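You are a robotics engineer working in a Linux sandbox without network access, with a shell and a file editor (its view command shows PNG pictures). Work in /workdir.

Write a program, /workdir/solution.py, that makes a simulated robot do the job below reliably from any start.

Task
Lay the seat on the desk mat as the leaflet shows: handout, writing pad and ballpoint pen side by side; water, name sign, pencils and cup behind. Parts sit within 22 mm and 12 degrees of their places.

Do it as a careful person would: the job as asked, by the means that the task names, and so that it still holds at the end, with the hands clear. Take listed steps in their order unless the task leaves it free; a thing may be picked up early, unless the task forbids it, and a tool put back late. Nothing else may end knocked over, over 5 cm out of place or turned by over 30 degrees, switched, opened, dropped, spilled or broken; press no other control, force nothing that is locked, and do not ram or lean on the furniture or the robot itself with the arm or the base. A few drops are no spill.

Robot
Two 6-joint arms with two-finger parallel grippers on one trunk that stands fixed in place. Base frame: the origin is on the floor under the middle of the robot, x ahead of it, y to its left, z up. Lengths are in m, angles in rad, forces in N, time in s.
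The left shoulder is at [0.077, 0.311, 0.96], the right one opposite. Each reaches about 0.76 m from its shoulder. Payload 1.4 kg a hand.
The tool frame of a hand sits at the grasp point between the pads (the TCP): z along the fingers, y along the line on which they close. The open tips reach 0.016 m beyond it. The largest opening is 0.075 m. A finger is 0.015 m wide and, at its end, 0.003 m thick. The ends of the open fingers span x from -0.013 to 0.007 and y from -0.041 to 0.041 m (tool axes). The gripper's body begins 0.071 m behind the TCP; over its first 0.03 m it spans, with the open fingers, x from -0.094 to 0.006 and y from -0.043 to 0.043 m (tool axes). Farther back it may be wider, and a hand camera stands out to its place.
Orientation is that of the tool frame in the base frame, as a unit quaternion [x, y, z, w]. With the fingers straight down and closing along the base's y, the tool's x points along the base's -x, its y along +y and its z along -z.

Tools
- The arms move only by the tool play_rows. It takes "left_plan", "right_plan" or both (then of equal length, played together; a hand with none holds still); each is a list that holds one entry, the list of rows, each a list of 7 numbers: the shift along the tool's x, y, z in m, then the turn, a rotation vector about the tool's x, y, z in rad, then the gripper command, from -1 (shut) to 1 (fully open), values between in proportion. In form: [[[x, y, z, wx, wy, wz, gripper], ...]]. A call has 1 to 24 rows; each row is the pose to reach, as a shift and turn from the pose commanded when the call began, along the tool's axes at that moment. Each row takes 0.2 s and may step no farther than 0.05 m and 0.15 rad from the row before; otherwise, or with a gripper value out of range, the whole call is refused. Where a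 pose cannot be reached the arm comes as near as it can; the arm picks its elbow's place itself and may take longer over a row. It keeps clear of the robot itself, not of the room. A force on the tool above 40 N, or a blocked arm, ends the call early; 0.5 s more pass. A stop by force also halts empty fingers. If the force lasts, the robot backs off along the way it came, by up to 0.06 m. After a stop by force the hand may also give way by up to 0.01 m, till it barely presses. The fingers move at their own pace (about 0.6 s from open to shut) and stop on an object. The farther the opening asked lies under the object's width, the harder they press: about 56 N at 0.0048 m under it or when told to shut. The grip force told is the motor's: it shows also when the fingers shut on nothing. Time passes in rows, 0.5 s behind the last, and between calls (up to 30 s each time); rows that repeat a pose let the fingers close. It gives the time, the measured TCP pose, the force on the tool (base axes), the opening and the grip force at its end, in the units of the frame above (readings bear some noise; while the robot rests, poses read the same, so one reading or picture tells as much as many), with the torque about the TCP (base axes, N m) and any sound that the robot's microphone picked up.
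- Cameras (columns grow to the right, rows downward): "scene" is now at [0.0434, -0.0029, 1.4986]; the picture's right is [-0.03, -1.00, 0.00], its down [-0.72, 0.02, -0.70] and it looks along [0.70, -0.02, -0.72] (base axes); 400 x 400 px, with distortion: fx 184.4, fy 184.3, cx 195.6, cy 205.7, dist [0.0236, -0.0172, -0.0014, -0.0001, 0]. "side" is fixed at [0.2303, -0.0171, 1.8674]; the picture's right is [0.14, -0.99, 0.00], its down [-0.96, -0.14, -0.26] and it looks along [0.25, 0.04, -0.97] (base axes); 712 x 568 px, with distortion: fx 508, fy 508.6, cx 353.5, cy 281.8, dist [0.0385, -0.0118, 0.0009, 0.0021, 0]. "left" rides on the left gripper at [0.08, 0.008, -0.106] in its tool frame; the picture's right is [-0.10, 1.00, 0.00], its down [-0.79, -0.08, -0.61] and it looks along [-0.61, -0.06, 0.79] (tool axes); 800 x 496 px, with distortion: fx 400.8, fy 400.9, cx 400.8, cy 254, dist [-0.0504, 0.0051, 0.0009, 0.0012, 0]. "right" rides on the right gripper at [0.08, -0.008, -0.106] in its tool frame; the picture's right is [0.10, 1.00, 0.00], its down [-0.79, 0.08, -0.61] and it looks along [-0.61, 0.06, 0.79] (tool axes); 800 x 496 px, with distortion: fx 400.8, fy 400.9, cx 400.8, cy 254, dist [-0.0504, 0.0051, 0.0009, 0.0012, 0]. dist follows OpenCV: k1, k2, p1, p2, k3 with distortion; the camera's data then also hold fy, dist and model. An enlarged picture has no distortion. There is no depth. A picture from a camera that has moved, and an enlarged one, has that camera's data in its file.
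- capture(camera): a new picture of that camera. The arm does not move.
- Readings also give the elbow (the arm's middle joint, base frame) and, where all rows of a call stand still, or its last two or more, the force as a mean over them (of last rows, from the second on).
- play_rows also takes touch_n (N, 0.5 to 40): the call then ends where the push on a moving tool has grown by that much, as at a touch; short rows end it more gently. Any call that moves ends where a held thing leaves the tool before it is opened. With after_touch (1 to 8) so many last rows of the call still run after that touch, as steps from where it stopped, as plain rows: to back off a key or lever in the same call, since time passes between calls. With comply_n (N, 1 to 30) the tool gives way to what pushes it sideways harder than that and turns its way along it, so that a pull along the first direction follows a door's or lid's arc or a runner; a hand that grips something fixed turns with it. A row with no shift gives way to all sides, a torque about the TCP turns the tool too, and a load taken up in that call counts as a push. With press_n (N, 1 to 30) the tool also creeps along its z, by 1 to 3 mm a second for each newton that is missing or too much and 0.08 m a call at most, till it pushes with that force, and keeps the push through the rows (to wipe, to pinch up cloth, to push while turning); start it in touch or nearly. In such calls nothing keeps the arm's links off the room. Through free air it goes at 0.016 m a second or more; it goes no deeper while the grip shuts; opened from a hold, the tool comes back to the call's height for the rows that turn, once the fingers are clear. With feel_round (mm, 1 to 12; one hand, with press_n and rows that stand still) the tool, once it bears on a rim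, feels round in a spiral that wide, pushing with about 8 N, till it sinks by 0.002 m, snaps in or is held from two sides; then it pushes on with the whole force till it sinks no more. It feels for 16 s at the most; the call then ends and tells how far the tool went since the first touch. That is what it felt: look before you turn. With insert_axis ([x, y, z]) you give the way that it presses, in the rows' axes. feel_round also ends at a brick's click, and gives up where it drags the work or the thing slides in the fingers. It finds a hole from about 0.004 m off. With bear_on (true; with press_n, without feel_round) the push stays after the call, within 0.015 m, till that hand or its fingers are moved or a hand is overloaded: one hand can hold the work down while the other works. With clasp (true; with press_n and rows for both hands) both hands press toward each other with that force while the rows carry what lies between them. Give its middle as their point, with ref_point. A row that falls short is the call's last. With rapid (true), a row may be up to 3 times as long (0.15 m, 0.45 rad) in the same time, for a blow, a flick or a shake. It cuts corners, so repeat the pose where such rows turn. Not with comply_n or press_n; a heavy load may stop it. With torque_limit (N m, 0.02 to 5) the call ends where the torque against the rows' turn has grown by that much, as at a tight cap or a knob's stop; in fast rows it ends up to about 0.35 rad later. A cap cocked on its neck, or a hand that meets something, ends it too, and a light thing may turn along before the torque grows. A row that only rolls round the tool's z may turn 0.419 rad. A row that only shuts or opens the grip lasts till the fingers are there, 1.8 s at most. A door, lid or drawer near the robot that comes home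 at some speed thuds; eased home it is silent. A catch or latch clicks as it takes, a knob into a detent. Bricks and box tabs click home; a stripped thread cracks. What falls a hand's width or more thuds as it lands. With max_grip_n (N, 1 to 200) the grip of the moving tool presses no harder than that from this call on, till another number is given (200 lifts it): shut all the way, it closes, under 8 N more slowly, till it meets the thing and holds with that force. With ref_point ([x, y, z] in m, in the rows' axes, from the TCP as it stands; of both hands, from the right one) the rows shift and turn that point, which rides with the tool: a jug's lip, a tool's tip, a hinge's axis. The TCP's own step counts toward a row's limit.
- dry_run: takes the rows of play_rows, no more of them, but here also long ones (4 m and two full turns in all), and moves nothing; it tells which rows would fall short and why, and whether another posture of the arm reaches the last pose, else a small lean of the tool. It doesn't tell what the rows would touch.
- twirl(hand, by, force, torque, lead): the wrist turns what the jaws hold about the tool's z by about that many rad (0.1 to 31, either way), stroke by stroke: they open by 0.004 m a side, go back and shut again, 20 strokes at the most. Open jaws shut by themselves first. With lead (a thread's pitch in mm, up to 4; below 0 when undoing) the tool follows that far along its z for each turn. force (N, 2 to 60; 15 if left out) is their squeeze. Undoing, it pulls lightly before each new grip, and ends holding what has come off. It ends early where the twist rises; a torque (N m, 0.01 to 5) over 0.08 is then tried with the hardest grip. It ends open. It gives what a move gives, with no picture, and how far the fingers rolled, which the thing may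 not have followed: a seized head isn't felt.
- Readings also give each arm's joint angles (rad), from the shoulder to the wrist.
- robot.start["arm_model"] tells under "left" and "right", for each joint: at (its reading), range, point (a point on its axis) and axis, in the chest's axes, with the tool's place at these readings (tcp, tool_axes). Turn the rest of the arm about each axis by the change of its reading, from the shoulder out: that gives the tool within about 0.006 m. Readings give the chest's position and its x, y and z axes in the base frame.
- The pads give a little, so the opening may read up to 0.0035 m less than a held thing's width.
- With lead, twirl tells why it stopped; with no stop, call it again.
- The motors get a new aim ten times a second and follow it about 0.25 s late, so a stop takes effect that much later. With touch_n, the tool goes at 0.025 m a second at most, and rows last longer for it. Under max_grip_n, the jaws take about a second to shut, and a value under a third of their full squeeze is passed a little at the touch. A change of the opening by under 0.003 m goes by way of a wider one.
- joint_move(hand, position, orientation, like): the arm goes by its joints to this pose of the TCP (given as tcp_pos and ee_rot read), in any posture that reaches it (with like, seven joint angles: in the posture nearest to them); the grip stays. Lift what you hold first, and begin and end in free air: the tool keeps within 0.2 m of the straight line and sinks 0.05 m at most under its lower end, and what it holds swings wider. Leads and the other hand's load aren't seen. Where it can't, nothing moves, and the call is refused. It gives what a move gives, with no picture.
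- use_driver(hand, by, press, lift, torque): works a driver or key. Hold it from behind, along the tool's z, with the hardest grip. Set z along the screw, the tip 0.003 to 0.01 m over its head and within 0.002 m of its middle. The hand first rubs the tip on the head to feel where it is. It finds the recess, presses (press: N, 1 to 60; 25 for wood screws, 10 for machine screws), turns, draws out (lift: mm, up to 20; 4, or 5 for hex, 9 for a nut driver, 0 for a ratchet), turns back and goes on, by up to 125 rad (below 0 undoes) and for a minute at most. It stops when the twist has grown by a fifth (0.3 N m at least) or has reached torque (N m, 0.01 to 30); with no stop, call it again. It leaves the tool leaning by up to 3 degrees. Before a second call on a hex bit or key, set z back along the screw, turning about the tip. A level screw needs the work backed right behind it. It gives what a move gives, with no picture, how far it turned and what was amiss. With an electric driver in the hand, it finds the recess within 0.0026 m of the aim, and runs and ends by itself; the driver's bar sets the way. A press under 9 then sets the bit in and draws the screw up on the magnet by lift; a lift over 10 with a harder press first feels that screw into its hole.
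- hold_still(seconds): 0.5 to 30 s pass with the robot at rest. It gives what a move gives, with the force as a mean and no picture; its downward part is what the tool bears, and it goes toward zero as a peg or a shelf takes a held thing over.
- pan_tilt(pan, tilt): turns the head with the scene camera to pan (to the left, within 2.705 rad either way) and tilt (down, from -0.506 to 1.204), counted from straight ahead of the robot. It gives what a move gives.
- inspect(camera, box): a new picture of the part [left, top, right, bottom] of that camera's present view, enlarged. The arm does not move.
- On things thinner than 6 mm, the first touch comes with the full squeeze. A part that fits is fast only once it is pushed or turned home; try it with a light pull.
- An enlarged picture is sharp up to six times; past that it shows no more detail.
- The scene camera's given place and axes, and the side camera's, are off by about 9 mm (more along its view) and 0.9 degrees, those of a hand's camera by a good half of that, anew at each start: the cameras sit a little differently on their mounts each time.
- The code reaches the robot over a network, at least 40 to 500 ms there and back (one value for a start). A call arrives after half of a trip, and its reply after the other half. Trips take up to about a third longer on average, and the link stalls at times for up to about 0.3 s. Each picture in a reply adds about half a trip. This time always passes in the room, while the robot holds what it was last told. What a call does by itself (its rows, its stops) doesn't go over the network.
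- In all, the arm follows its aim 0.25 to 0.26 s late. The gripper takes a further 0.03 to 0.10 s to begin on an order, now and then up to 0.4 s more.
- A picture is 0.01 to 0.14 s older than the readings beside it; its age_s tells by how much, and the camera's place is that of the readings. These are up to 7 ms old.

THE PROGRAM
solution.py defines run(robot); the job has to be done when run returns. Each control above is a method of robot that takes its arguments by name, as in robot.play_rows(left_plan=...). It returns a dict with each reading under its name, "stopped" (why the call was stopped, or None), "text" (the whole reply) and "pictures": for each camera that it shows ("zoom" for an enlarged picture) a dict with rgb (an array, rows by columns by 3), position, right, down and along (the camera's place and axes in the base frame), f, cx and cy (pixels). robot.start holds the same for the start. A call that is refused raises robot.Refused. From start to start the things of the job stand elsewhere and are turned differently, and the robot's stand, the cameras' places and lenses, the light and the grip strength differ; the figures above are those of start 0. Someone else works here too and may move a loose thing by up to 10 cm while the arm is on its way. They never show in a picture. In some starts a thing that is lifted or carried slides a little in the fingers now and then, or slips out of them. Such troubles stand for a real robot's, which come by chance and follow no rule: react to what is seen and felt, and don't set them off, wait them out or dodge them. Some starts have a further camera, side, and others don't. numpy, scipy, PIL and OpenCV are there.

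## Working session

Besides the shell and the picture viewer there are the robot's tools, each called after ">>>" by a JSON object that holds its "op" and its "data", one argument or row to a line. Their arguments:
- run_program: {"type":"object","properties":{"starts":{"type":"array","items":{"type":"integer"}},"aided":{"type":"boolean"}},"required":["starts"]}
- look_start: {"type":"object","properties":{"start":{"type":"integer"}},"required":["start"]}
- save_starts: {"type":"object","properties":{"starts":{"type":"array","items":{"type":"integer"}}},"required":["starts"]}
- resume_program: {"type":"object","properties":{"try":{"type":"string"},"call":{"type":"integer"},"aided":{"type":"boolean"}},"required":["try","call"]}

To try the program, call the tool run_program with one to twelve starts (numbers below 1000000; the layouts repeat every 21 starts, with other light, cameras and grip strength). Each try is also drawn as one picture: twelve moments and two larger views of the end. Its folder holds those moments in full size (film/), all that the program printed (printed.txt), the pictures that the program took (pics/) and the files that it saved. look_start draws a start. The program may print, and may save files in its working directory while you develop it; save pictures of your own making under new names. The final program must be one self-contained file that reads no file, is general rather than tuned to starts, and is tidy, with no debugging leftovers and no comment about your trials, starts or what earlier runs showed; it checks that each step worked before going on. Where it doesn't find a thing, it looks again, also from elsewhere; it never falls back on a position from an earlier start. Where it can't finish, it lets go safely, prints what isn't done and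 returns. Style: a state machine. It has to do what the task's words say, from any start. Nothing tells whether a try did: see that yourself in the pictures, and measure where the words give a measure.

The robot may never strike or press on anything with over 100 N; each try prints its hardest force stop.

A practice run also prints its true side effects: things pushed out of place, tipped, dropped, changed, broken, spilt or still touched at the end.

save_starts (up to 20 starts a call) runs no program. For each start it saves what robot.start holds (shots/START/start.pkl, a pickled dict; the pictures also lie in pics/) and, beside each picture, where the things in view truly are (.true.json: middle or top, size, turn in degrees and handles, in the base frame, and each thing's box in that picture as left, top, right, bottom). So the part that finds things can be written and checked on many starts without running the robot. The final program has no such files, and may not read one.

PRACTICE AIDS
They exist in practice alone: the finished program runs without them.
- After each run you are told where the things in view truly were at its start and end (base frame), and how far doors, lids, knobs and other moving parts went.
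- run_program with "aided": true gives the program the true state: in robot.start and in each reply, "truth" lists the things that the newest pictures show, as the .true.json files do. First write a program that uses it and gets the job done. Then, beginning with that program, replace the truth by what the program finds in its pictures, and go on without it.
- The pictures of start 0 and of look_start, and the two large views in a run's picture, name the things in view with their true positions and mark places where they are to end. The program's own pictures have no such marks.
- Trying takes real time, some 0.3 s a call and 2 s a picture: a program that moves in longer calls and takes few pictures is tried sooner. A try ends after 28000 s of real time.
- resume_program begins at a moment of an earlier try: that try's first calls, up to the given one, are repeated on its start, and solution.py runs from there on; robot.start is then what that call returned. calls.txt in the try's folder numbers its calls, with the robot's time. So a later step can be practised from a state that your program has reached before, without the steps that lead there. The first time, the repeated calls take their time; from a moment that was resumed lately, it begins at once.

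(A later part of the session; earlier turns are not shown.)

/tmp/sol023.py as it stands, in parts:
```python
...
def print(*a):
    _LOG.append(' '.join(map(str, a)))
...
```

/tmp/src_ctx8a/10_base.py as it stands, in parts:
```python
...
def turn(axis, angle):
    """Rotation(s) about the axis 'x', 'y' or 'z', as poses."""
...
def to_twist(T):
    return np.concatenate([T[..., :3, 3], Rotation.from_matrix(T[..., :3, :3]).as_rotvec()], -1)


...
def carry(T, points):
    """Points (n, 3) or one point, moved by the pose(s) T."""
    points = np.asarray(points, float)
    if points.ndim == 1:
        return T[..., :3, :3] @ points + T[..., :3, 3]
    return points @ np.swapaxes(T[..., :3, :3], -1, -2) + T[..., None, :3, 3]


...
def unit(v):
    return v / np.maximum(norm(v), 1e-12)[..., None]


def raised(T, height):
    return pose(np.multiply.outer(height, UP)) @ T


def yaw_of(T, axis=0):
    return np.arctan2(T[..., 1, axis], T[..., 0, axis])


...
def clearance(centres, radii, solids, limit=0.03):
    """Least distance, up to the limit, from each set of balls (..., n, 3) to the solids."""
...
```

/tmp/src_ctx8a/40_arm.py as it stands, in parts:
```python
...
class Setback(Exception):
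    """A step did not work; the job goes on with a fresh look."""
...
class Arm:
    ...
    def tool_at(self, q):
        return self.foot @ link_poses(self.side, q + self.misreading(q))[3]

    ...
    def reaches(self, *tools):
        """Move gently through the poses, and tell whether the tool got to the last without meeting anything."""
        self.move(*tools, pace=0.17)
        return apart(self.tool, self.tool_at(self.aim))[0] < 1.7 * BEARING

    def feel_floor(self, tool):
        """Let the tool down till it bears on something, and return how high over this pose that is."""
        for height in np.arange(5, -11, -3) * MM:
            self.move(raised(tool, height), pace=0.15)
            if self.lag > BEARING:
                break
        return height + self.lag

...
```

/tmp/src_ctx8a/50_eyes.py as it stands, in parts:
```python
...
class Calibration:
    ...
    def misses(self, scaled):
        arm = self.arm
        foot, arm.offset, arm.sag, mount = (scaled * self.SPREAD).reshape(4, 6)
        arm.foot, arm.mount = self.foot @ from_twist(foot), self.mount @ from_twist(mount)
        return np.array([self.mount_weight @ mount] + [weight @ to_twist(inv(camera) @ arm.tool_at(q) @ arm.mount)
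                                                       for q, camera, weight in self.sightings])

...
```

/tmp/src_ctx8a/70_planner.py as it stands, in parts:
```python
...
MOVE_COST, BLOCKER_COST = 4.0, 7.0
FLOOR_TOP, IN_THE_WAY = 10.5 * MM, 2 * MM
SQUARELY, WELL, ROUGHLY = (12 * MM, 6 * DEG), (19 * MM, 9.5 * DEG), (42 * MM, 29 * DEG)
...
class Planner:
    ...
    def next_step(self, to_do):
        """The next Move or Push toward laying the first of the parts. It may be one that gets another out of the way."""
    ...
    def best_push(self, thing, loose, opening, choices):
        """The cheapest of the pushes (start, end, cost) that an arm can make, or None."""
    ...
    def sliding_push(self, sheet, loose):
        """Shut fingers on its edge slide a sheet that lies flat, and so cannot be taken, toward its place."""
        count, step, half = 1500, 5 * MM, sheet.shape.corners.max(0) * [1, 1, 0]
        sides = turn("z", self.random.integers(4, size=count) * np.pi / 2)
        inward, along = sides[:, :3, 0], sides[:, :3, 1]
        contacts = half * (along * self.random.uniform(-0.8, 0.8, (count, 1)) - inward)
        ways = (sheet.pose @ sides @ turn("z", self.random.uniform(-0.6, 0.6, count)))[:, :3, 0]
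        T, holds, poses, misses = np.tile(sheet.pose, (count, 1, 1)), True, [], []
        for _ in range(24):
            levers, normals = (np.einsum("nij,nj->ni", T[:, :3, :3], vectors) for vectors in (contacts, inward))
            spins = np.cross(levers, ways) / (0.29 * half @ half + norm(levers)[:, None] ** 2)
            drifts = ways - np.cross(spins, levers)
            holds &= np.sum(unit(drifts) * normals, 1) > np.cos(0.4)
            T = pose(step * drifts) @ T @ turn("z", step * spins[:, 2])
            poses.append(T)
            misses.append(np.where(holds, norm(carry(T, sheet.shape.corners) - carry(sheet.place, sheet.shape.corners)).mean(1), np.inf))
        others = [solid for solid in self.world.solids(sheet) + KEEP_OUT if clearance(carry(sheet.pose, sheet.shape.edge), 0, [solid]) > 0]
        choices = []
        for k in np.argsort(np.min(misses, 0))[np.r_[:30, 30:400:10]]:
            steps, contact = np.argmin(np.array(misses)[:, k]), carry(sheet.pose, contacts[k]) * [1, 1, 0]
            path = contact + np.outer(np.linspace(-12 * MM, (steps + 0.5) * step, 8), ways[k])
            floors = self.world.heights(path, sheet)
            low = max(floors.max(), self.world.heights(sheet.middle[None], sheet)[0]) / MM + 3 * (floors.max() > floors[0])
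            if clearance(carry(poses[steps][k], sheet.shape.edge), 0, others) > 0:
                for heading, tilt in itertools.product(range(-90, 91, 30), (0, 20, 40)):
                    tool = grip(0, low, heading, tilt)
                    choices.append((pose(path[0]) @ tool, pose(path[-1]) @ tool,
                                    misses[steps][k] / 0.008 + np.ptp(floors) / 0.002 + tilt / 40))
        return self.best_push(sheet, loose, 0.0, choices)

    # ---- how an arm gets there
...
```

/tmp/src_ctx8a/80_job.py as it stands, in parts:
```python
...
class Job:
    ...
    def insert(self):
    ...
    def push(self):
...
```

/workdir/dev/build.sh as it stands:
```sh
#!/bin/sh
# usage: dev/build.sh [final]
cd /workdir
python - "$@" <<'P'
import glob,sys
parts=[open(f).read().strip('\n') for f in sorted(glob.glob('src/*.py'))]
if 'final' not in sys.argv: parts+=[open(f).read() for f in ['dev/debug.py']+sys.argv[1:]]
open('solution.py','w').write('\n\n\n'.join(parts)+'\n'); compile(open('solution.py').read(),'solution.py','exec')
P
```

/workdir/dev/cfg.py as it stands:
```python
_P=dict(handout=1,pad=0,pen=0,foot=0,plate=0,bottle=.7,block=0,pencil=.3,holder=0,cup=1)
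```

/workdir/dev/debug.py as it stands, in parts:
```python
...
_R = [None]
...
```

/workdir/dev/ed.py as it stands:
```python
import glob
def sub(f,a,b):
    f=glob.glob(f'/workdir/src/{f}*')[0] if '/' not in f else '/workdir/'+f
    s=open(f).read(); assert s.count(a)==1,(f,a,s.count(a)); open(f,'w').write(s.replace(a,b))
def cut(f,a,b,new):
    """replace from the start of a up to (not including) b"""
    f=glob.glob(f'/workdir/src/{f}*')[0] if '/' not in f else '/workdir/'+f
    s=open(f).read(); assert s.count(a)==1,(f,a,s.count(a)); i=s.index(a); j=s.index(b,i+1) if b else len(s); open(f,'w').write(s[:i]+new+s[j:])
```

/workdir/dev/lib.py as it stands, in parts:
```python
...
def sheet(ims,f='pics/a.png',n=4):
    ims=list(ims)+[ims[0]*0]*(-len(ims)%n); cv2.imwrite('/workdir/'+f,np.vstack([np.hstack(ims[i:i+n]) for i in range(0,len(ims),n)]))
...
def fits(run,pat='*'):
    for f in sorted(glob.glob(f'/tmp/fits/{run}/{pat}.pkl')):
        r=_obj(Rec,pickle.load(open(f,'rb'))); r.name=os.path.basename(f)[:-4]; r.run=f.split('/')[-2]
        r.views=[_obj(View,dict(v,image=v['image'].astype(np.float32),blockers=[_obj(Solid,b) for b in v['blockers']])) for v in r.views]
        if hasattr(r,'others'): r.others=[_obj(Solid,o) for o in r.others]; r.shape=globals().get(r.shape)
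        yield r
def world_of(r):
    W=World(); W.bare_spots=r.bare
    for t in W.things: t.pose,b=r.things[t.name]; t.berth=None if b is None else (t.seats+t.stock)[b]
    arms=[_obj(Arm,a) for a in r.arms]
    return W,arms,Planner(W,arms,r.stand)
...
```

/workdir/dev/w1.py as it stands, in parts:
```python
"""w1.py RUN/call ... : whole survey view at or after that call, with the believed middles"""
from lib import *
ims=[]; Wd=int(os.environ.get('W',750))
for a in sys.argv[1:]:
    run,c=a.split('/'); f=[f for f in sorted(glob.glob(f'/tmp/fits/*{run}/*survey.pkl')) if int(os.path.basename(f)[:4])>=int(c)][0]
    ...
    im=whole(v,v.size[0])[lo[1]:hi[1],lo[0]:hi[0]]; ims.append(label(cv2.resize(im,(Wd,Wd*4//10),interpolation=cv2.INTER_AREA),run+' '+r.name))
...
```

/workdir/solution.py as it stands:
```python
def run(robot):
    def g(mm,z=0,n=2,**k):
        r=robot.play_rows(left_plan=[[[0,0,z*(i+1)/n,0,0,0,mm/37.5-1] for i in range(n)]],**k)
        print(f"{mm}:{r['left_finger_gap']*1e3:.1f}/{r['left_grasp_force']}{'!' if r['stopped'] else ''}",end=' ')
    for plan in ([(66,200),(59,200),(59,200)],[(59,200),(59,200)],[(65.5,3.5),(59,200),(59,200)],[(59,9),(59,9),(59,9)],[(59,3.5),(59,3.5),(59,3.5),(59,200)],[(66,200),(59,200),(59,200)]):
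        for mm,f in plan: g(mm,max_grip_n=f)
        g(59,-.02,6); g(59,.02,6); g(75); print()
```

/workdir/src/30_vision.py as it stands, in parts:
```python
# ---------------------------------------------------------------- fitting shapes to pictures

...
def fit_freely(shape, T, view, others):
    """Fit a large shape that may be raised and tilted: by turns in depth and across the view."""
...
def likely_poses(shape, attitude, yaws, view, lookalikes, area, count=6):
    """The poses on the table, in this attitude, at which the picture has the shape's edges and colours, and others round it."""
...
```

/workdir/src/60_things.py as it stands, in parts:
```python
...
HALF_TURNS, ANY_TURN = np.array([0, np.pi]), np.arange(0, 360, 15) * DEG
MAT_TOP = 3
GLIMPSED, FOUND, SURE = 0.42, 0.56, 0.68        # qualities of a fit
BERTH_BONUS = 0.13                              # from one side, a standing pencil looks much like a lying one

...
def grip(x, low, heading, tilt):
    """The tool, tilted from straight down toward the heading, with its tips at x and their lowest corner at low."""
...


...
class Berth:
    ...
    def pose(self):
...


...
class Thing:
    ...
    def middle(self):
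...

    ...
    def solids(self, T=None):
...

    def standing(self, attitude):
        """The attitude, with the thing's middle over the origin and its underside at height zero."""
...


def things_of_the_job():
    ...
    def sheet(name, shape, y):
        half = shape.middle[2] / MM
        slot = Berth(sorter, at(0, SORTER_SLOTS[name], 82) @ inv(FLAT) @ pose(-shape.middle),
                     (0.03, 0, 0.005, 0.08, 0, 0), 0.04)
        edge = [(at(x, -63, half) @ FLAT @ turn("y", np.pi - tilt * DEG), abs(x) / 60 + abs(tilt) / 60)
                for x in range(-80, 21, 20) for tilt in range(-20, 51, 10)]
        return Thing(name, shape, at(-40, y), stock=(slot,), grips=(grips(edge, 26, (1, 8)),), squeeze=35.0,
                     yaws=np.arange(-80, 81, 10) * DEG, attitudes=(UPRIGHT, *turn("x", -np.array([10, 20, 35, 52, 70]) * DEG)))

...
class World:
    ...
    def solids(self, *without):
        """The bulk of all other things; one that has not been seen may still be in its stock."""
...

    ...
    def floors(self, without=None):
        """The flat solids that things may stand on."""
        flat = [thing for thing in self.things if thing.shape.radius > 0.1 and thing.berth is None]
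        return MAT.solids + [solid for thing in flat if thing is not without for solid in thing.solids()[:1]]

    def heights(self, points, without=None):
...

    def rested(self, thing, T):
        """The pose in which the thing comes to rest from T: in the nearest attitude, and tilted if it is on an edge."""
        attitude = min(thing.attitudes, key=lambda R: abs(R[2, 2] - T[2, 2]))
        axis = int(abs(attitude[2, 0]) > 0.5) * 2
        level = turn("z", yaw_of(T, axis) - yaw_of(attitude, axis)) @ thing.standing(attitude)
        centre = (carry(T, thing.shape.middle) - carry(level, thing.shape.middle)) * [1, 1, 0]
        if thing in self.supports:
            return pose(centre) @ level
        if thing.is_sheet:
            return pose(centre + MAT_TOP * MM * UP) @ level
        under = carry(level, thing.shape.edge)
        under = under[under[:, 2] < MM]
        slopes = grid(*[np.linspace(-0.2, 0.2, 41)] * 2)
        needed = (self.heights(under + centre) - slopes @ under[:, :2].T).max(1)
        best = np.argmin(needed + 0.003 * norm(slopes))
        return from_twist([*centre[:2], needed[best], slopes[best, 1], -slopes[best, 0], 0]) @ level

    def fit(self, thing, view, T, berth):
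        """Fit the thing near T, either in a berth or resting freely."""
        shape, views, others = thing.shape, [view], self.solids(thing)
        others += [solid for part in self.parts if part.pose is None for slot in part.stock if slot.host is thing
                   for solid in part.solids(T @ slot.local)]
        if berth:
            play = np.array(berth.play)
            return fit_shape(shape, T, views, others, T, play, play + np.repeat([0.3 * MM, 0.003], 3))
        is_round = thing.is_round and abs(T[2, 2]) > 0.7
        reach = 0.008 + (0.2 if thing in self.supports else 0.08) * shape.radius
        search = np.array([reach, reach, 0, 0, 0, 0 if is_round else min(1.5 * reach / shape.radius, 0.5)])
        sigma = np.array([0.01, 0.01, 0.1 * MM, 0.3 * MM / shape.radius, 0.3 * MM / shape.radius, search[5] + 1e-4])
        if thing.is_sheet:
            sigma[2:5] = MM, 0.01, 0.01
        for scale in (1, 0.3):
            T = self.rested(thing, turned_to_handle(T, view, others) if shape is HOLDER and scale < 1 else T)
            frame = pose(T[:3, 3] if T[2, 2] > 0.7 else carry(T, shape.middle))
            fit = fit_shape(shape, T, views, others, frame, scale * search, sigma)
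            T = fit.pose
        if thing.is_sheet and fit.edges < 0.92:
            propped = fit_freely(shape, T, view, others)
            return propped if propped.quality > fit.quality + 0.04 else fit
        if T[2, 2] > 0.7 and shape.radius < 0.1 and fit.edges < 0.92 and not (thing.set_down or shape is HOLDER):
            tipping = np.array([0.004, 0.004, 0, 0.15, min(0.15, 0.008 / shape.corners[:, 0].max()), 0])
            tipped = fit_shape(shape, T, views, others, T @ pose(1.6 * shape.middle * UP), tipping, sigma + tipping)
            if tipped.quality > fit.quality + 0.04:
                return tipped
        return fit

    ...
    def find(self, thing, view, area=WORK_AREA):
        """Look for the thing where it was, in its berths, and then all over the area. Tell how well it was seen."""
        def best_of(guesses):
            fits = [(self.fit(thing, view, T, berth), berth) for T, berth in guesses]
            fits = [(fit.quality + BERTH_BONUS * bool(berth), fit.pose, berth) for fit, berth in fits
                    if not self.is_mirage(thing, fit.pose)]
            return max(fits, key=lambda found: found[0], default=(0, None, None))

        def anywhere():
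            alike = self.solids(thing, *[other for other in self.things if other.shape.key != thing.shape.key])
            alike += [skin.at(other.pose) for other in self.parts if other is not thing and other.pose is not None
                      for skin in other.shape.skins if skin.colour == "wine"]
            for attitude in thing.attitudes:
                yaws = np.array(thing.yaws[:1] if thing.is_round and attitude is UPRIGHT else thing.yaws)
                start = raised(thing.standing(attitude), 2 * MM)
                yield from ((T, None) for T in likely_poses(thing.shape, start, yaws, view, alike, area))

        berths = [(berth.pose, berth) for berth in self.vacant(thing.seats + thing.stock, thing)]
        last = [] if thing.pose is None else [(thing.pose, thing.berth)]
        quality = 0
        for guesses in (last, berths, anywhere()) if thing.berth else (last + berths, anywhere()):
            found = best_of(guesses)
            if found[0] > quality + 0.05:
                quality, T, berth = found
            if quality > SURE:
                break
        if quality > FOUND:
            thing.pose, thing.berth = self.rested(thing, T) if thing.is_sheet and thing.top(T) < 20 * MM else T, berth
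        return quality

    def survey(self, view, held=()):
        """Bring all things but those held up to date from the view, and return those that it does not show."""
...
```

View /workdir/pics/a.png

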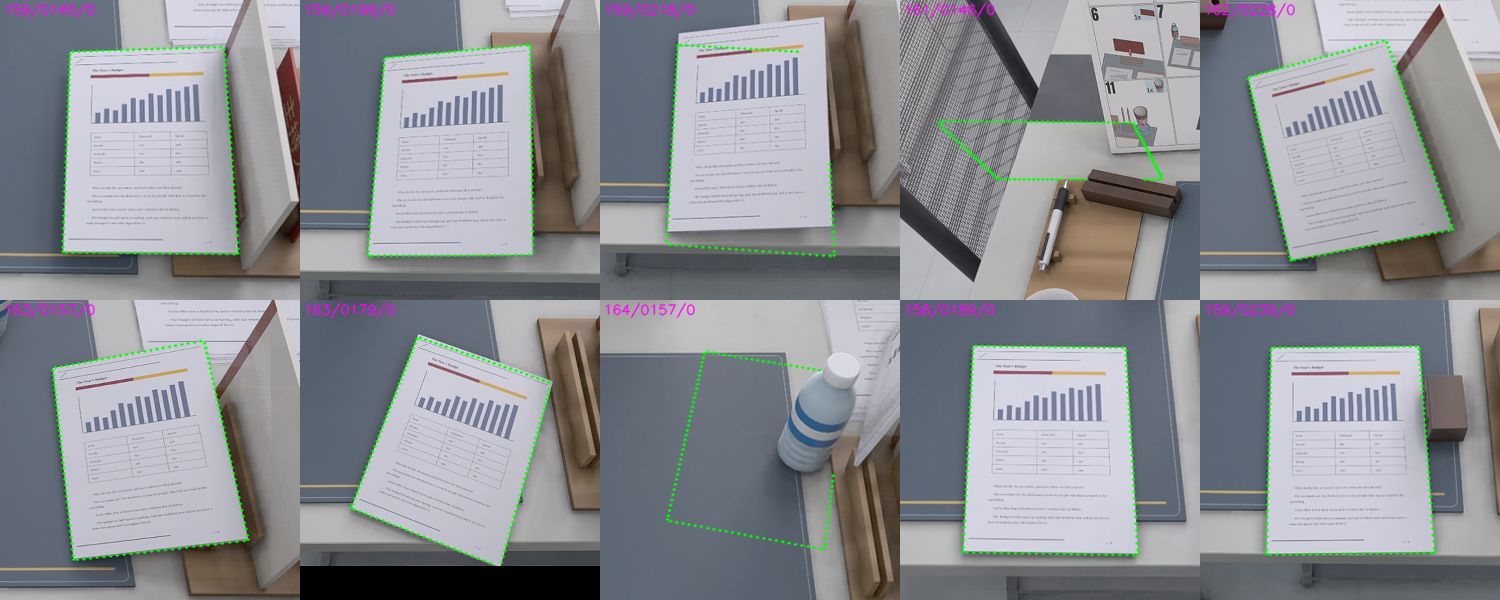

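```bash
cd /workdir && cat > /tmp/prof.py <<'E'
import sys; sys.path.insert(0,'dev')
from lib import *
r=next(fits('*161','0146*survey')); W,arms,P=world_of(r); h=W.parts[0]; v=r.views[0]
for a in h.attitudes[3:]:
    for T in likely_poses(h.shape,raised(h.standing(a),2*MM),np.array(h.yaws),v,[],WORK_AREA):
        f=fit_freely(h.shape,T,v,W.solids(h)); print((T[:3,3]*1e3).round(),round(yaw_of(T)*57),(to_twist(f.pose)*[1e3,1e3,1e3,57,57,57]).round(),'%.2f %.2f'%(f.edges,f.colour))
    print()
b=max((fit_freely(h.shape,at(x,y,3,yaw)@h.standing(h.attitudes[5]),v,W.solids(h)) for x in(0,20,40) for y in (-190,-175,-160,-145) for yaw in (-30,-20,-10,0)),key=lambda f:f.edges); print((to_twist(b.pose)*[1e3,1e3,1e3,57,57,57]).round(),b.edges,b.colour)
E
timeout 500 python /tmp/prof.py; W=750 python dev/w1.py 164/157 160/500
```

```text
[215.   5.  44.] -80 [187.   6.  69. -32.  25. -88.] 0.67 0.93
[154. 184.  44.] -60 [194. 195.  12. -17.  26. -37.] 0.56 0.79
[203.  41.  44.] -80 [198.  40.  48. -31.  32. -76.] 0.65 0.93
[203. 113.  44.] -80 [240. 123.   3. -31.  28. -82.] 0.58 0.93
[167. 149.  44.] -80 [120. 130.  88. -27.  31. -73.] 0.30 0.93
[178.  64.  44.] -70 [202.  87.   8. -30.  29. -47.] 0.61 0.93

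[190.  -8.  60.] -80 [211.   0.  34. -32.  33. -74.] 0.67 0.93
[190.  52.  60.] -80 [195.  53.  59. -45.  40. -82.] 0.55 0.71
[ -86. -416.   60.] -80 [ -88. -409.   49.  -44.   32.  -87.] 0.33 0.37
[118. 112.  60.] -60 [146. 121.  24. -33.  21. -46.] 0.45 0.42
[142. 279.  60.] -20 [146. 282.  64. -57.   8. -27.] 0.55 0.76
[142. 184.  60.] -60 [143. 195.  65. -55.  29. -54.] 0.47 0.72

[ -2. 314.  72.] 0 [  9. 316.  69. -64.  -8. -10.] 0.36 0.70
[  10. -153.   72.] -10 [  -5. -149.  100.  -76.    6.   -9.] 0.57 0.84
[ -27. -296.   72.] -70 [  -6. -283.   69.  -49.   46.  -58.] 0.40 0.57
[142. 171.  72.] -10 [152. 176.  76. -69.   2.  -4.] 0.48 0.72
[153. 340.  72.] -80 [150. 341.  70. -51.  54. -66.] 0.59 0.90
[143. 242.  72.] 20 [152. 251.  52. -73. -11.   9.] 0.42 0.74

[  54. -150.   42.  -73.    4.    0.] 0.9046818793683813 0.8830490797939051
```

View /workdir/pics/a.png

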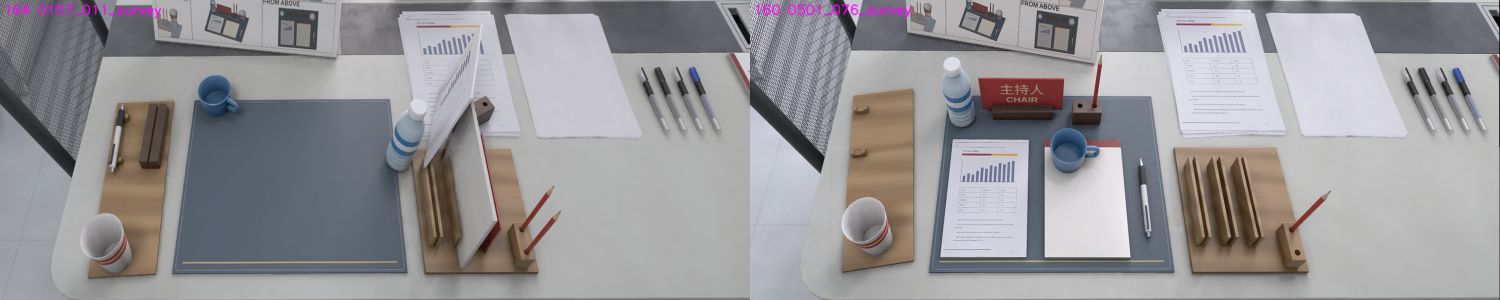

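```bash
cd /workdir && python - <<'E'
import sys; sys.path.insert(0,'dev')
from ed import *
sub('60','attitudes=(UPRIGHT, *turn("x", -np.array([10, 20, 35, 52, 70]) * DEG)))','attitudes=(UPRIGHT, turn("x", -20 * DEG)))')
sub('60','return propped if propped.quality > fit.quality + 0.04 else fit','return propped if propped.edges > max(fit.edges + 0.04, 0.85) else fit')
sub('60','''            if quality > SURE:
                break''','''            if quality > SURE + 0.15 * (thing.is_sheet and not thing.berth):
                break''')
sub('60','''        flat = [thing for thing in self.things if thing.shape.radius > 0.1 and thing.berth is None]
        return MAT.solids + [solid for thing in flat if thing is not without for solid in thing.solids()[:1]]''','''        large = [thing for thing in self.things if thing.shape.radius > 0.1 and thing is not without]
        return MAT.solids + [solid for thing in large for solid in thing.solids()[:1] if solid.high[2] < FLOOR_TOP]''')
sub('60','MAT_TOP = 3\n','MAT_TOP = 3\nFLOOR_TOP = 10.5 * MM                           # the mat, the supports\' bases and flat sheets are lower than this\n')
sub('70','FLOOR_TOP, IN_THE_WAY = 10.5 * MM, 2 * MM','IN_THE_WAY = 2 * MM')
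sub('70','''        ways = (sheet.pose @ sides @ turn("z", self.random.uniform(-0.6, 0.6, count)))[:, :3, 0]''','''        ways = unit((sheet.pose @ sides @ turn("z", self.random.uniform(-0.6, 0.6, count)))[:, :3, 0] * [1, 1, 0])''')
cut('70','''            steps, contact = np.argmin(np.array(misses)[:, k])''','''        return self.best_push(sheet, loose, 0.0, choices)''','''            steps, contact = np.argmin(np.array(misses)[:, k]), carry(sheet.pose, contacts[k])
            path = contact * [1, 1, 0] + np.outer(np.linspace(-12 * MM, (steps + 0.5) * step, 8), ways[k])
            floors = self.world.heights(path, sheet)
            lowest = max(floors.max(), self.world.heights(sheet.middle[None], sheet)[0]) / MM + 3 * (floors.max() > floors[0])
            lows = np.unique(np.maximum(lowest, contact[2] / MM - np.array([50, 12, 6, 1])))
            if clearance(carry(poses[steps][k], sheet.shape.edge), 0, others) > 0:
                for low, heading, tilt in itertools.product(lows, range(-90, 91, 30), (0, 20, 40)):
                    tool = grip(0, low, heading, tilt)
                    choices.append((pose(path[0]) @ tool, pose(path[-1]) @ tool,
                                    misses[steps][k] / 0.008 + np.ptp(floors) / 0.002 + tilt / 40 + (low - lowest) / 10))
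''')
sub('80','''        if thing.is_sheet:
            tips = carry(push.start, FINGERTIPS)
            shift = (arm.feel_floor(raised(push.start, np.max(self.world.heights(tips) - tips[:, 2]))) - MM) * UP
        start, end = pose(shift) @ np.array([push.start, push.end])
        if shift[2] > 12 * MM or not arm.reaches(raised(start, 0 if thing.is_sheet else 0.03), start):''','''        is_flat = thing.is_sheet and thing.top(thing.pose) < FLOOR_TOP
        if is_flat:
            tips = carry(push.start, FINGERTIPS)
            shift = (arm.feel_floor(raised(push.start, np.max(self.world.heights(tips) - tips[:, 2]))) - MM) * UP
        start, end = pose(shift) @ np.array([push.start, push.end])
        if shift[2] > 12 * MM or not arm.reaches(raised(start, 0 if is_flat else 0.03), start):''')
E
grep -n -A4 "misses\[steps\]\[k\] / 0.008" src/70_planner.py | tail -3
cat > dev/n1.py <<'E'
"""n1.py RUN/call/part: survey anew, then the next step for parts from that one on"""
from lib import *
def desc(T): return f'h{np.degrees(np.arctan2(-T[0,1],T[1,1])):.0f}t{np.degrees(np.arccos(-T[2,2])):.0f}'
for a in sys.argv[1:]:
  run,pat,k=a.split('/')
  for r in fits('*'+run,pat+'*survey'):
    t0=time.process_time(); W,arms,P=world_of(r); un=W.survey(r.views[0]); m=P.next_step(W.parts[int(k):]); h=W.parts[int(k)]
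    print(a,(to_twist(h.pose)*[1e3,1e3,1e3,57,57,57]).round(),[t.name for t in un],end=' ')
    print(m and (m.thing.name,m.arm.name,*((desc(m.start),(m.start[:3,3]*1e3).round(),(m.end[:3,3]*1e3).round()) if isinstance(m,Push) else (desc(m.start.pose@m.hold),desc(m.end.pose@m.hold),m.end.kind.name))),'%.0fs'%(time.process_time()-t0),flush=True)
E
timeout 550 python dev/n1.py 159/0145/0 159/0199/0 159/0218/0 159/0239/0 162/0228/0 163/0157/0
```

```text
397-
398-    # ---- how an arm gets there
399-
159/0145/0 [ -55. -220.   40.   -9.    0.   -4.] [] ('handout', 'right', 'h90t0', array([  58., -279.,   63.]), array([ -68., -248.,   63.])) 10s
159/0199/0 [ -93. -188.   29.  -19.   -0.   -5.] [] ('handout', 'right', 'h60t0', array([-107., -269.,   68.]), array([ -84., -142.,   68.])) 9s
159/0218/0 [ -94. -188.   29.  -19.    0.   -4.] [] ('handout', 'right', 'h60t0', array([-105., -269.,   68.]), array([ -86., -141.,   68.])) 10s
159/0239/0 [-100. -105.    3.    0.    0.    1.] [] ('handout', 'right', 'h90t0', array([-136., -191.,   19.]), array([-103.,  -66.,   19.])) 7s
162/0228/0 [ -46. -245.   34.  -22.   -1.    5.] ['name plate'] ('handout', 'right', 'h90t0', array([-158., -308.,   67.]), array([ -29., -293.,   67.])) 13s
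163/0157/0 [ -37. -229.   29.  -20.    0.   -1.] [] ('handout', 'right', 'h90t0', array([ -44., -310.,   70.]), array([ -31., -181.,   70.])) 9s
```

```bash
cd /workdir && cat > dev/slip.py <<'E'

# ---- development only: let things slip on purpose. _P: part -> list of (lo, hi) shares of the carry; _STOP: end once this part is done
_SLIP = {}
_play = Arm.play
def _p(self, path, openings=None, **options):
    J = _R[1]; who = [f.name for f in _tb.extract_stack(limit=6)]
    mine = [m for m in J.held if m.arm is self]
    if not _SLIP:
        r = np.random.default_rng(int(abs(sum(_R[0].start['left_joint angles']) * 1e5 + _R[0].start['pictures']['scene']['cx'] * 100)))
        for p in J.world.parts: _SLIP[p.name] = [r.uniform(*x) for x in _P.get(p.name.split()[-1], [])]
    if len(J.held) == 1 and mine and 'follow' in who and 'carry' in who and _SLIP[mine[0].thing.name]:
        n = mine[0].thing.name; k = min(int(len(path) * _SLIP[n].pop(0)), 20)
        path = np.array(path)[:k + 4]; keep = self.opening
        path = np.vstack([path] + [path[-1]] * (k + 4 - len(path)))
        _play(self, path, np.where(np.arange(len(path)) < max(k - 1, 0), keep, self.gap + (0.02 if mine[0].thing.is_sheet else 0.012)))
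        T = self.tool_at(path[k]) @ inv(mine[0].hold)
        _play(self, [self.aim] * 3)
        raise Setback(f'INJECTED {n} at {(carry(T, mine[0].thing.shape.middle) * 1e3).round()} t{np.degrees(np.arccos(min(1, T[2, 2]))):.0f}')
    _play(self, path, openings, **options)
Arm.play = _p
_to_do = Job.to_do
Job.to_do = lambda self: (lambda l: l if l and self.world.parts.index(l[0]) <= _STOP else [])(_to_do(self))
E
echo '_P=dict(handout=[(.2,.6)],foot=[(.2,.8)],block=[(.2,.8)],holder=[(.2,.8)],bottle=[(.2,.8)]); _STOP=1' > dev/cfg.py; sh dev/build.sh dev/slip.py dev/cfg.py; grep "^==" /tmp/pall8.txt | sed 's/| pad:.*//' | cut -c1-150
```

```text
== 0 [0.56 0.08] foot:L ASIDE 52,286 | block:R ASIDE -140,-540 | holder:L ASIDE -71,330 | handout:R 
== 1 [0.46 0.03] block:L ASIDE -60,309 | holder:R ASIDE -20,-540 | handout:R 
== 2 [ 0.56 -0.03] foot:L ASIDE 69,286 | holder:R ASIDE 10,-570 | handout:R 
== 3 [0.51 0.03] foot:L ASIDE 53,286 | handout:R 
== 4 [ 0.41 -0.08] handout:R 
== 5 [ 0.51 -0.03] foot:R ASIDE 40,-510 | block:R ASIDE 135,-150 | handout:R 
== 6 [ 0.51 -0.03] foot:L ASIDE 61,321 | bottle:R ASIDE -50,-510 | block:R ASIDE 135,-120 | holder:R ASIDE 40,-600 | handout:R 
== 7 [0.46 0.08] holder:R ASIDE -80,-540 | handout:R 
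== 8 [0.46 0.12] foot:L ASIDE -13,288 | holder:R ASIDE 40,-540 | handout:R 
== 9 [ 0.56 -0.08] holder:R ASIDE 40,-510 | handout:R 
== 10 [0.56 0.08] holder:R ASIDE 10,-570 | handout:R 
== 11 [0.51 0.08] holder:R ASIDE -110,-510 | handout:R 0,-5 
== 12 [0.46 0.08] holder:R ASIDE 40,-570 | handout:R 
== 13 [ 0.46 -0.03] foot:L ASIDE 91,302 | handout:R 
== 14 [0.51 0.03] holder:R ASIDE 10,-540 | handout:R 
== 15 [ 0.41 -0.03] foot:L ASIDE 135,120 | bottle:R ASIDE -20,-540 | block:R ASIDE 135,-120 | handout:R 
== 16 [ 0.46 -0.03] foot:L ASIDE 92,300 | handout:R 
== 17 [0.51 0.03] foot:L ASIDE 57,279 | handout:R 
== 18 [0.51 0.03] foot:L ASIDE 98,290 | bottle:R ASIDE -20,-540 | holder:R ASIDE -110,-600 | handout:R 
== 19 [ 0.46 -0.03] foot:R ASIDE -80,-570 | holder:L ASIDE 75,320 | handout:R 
```

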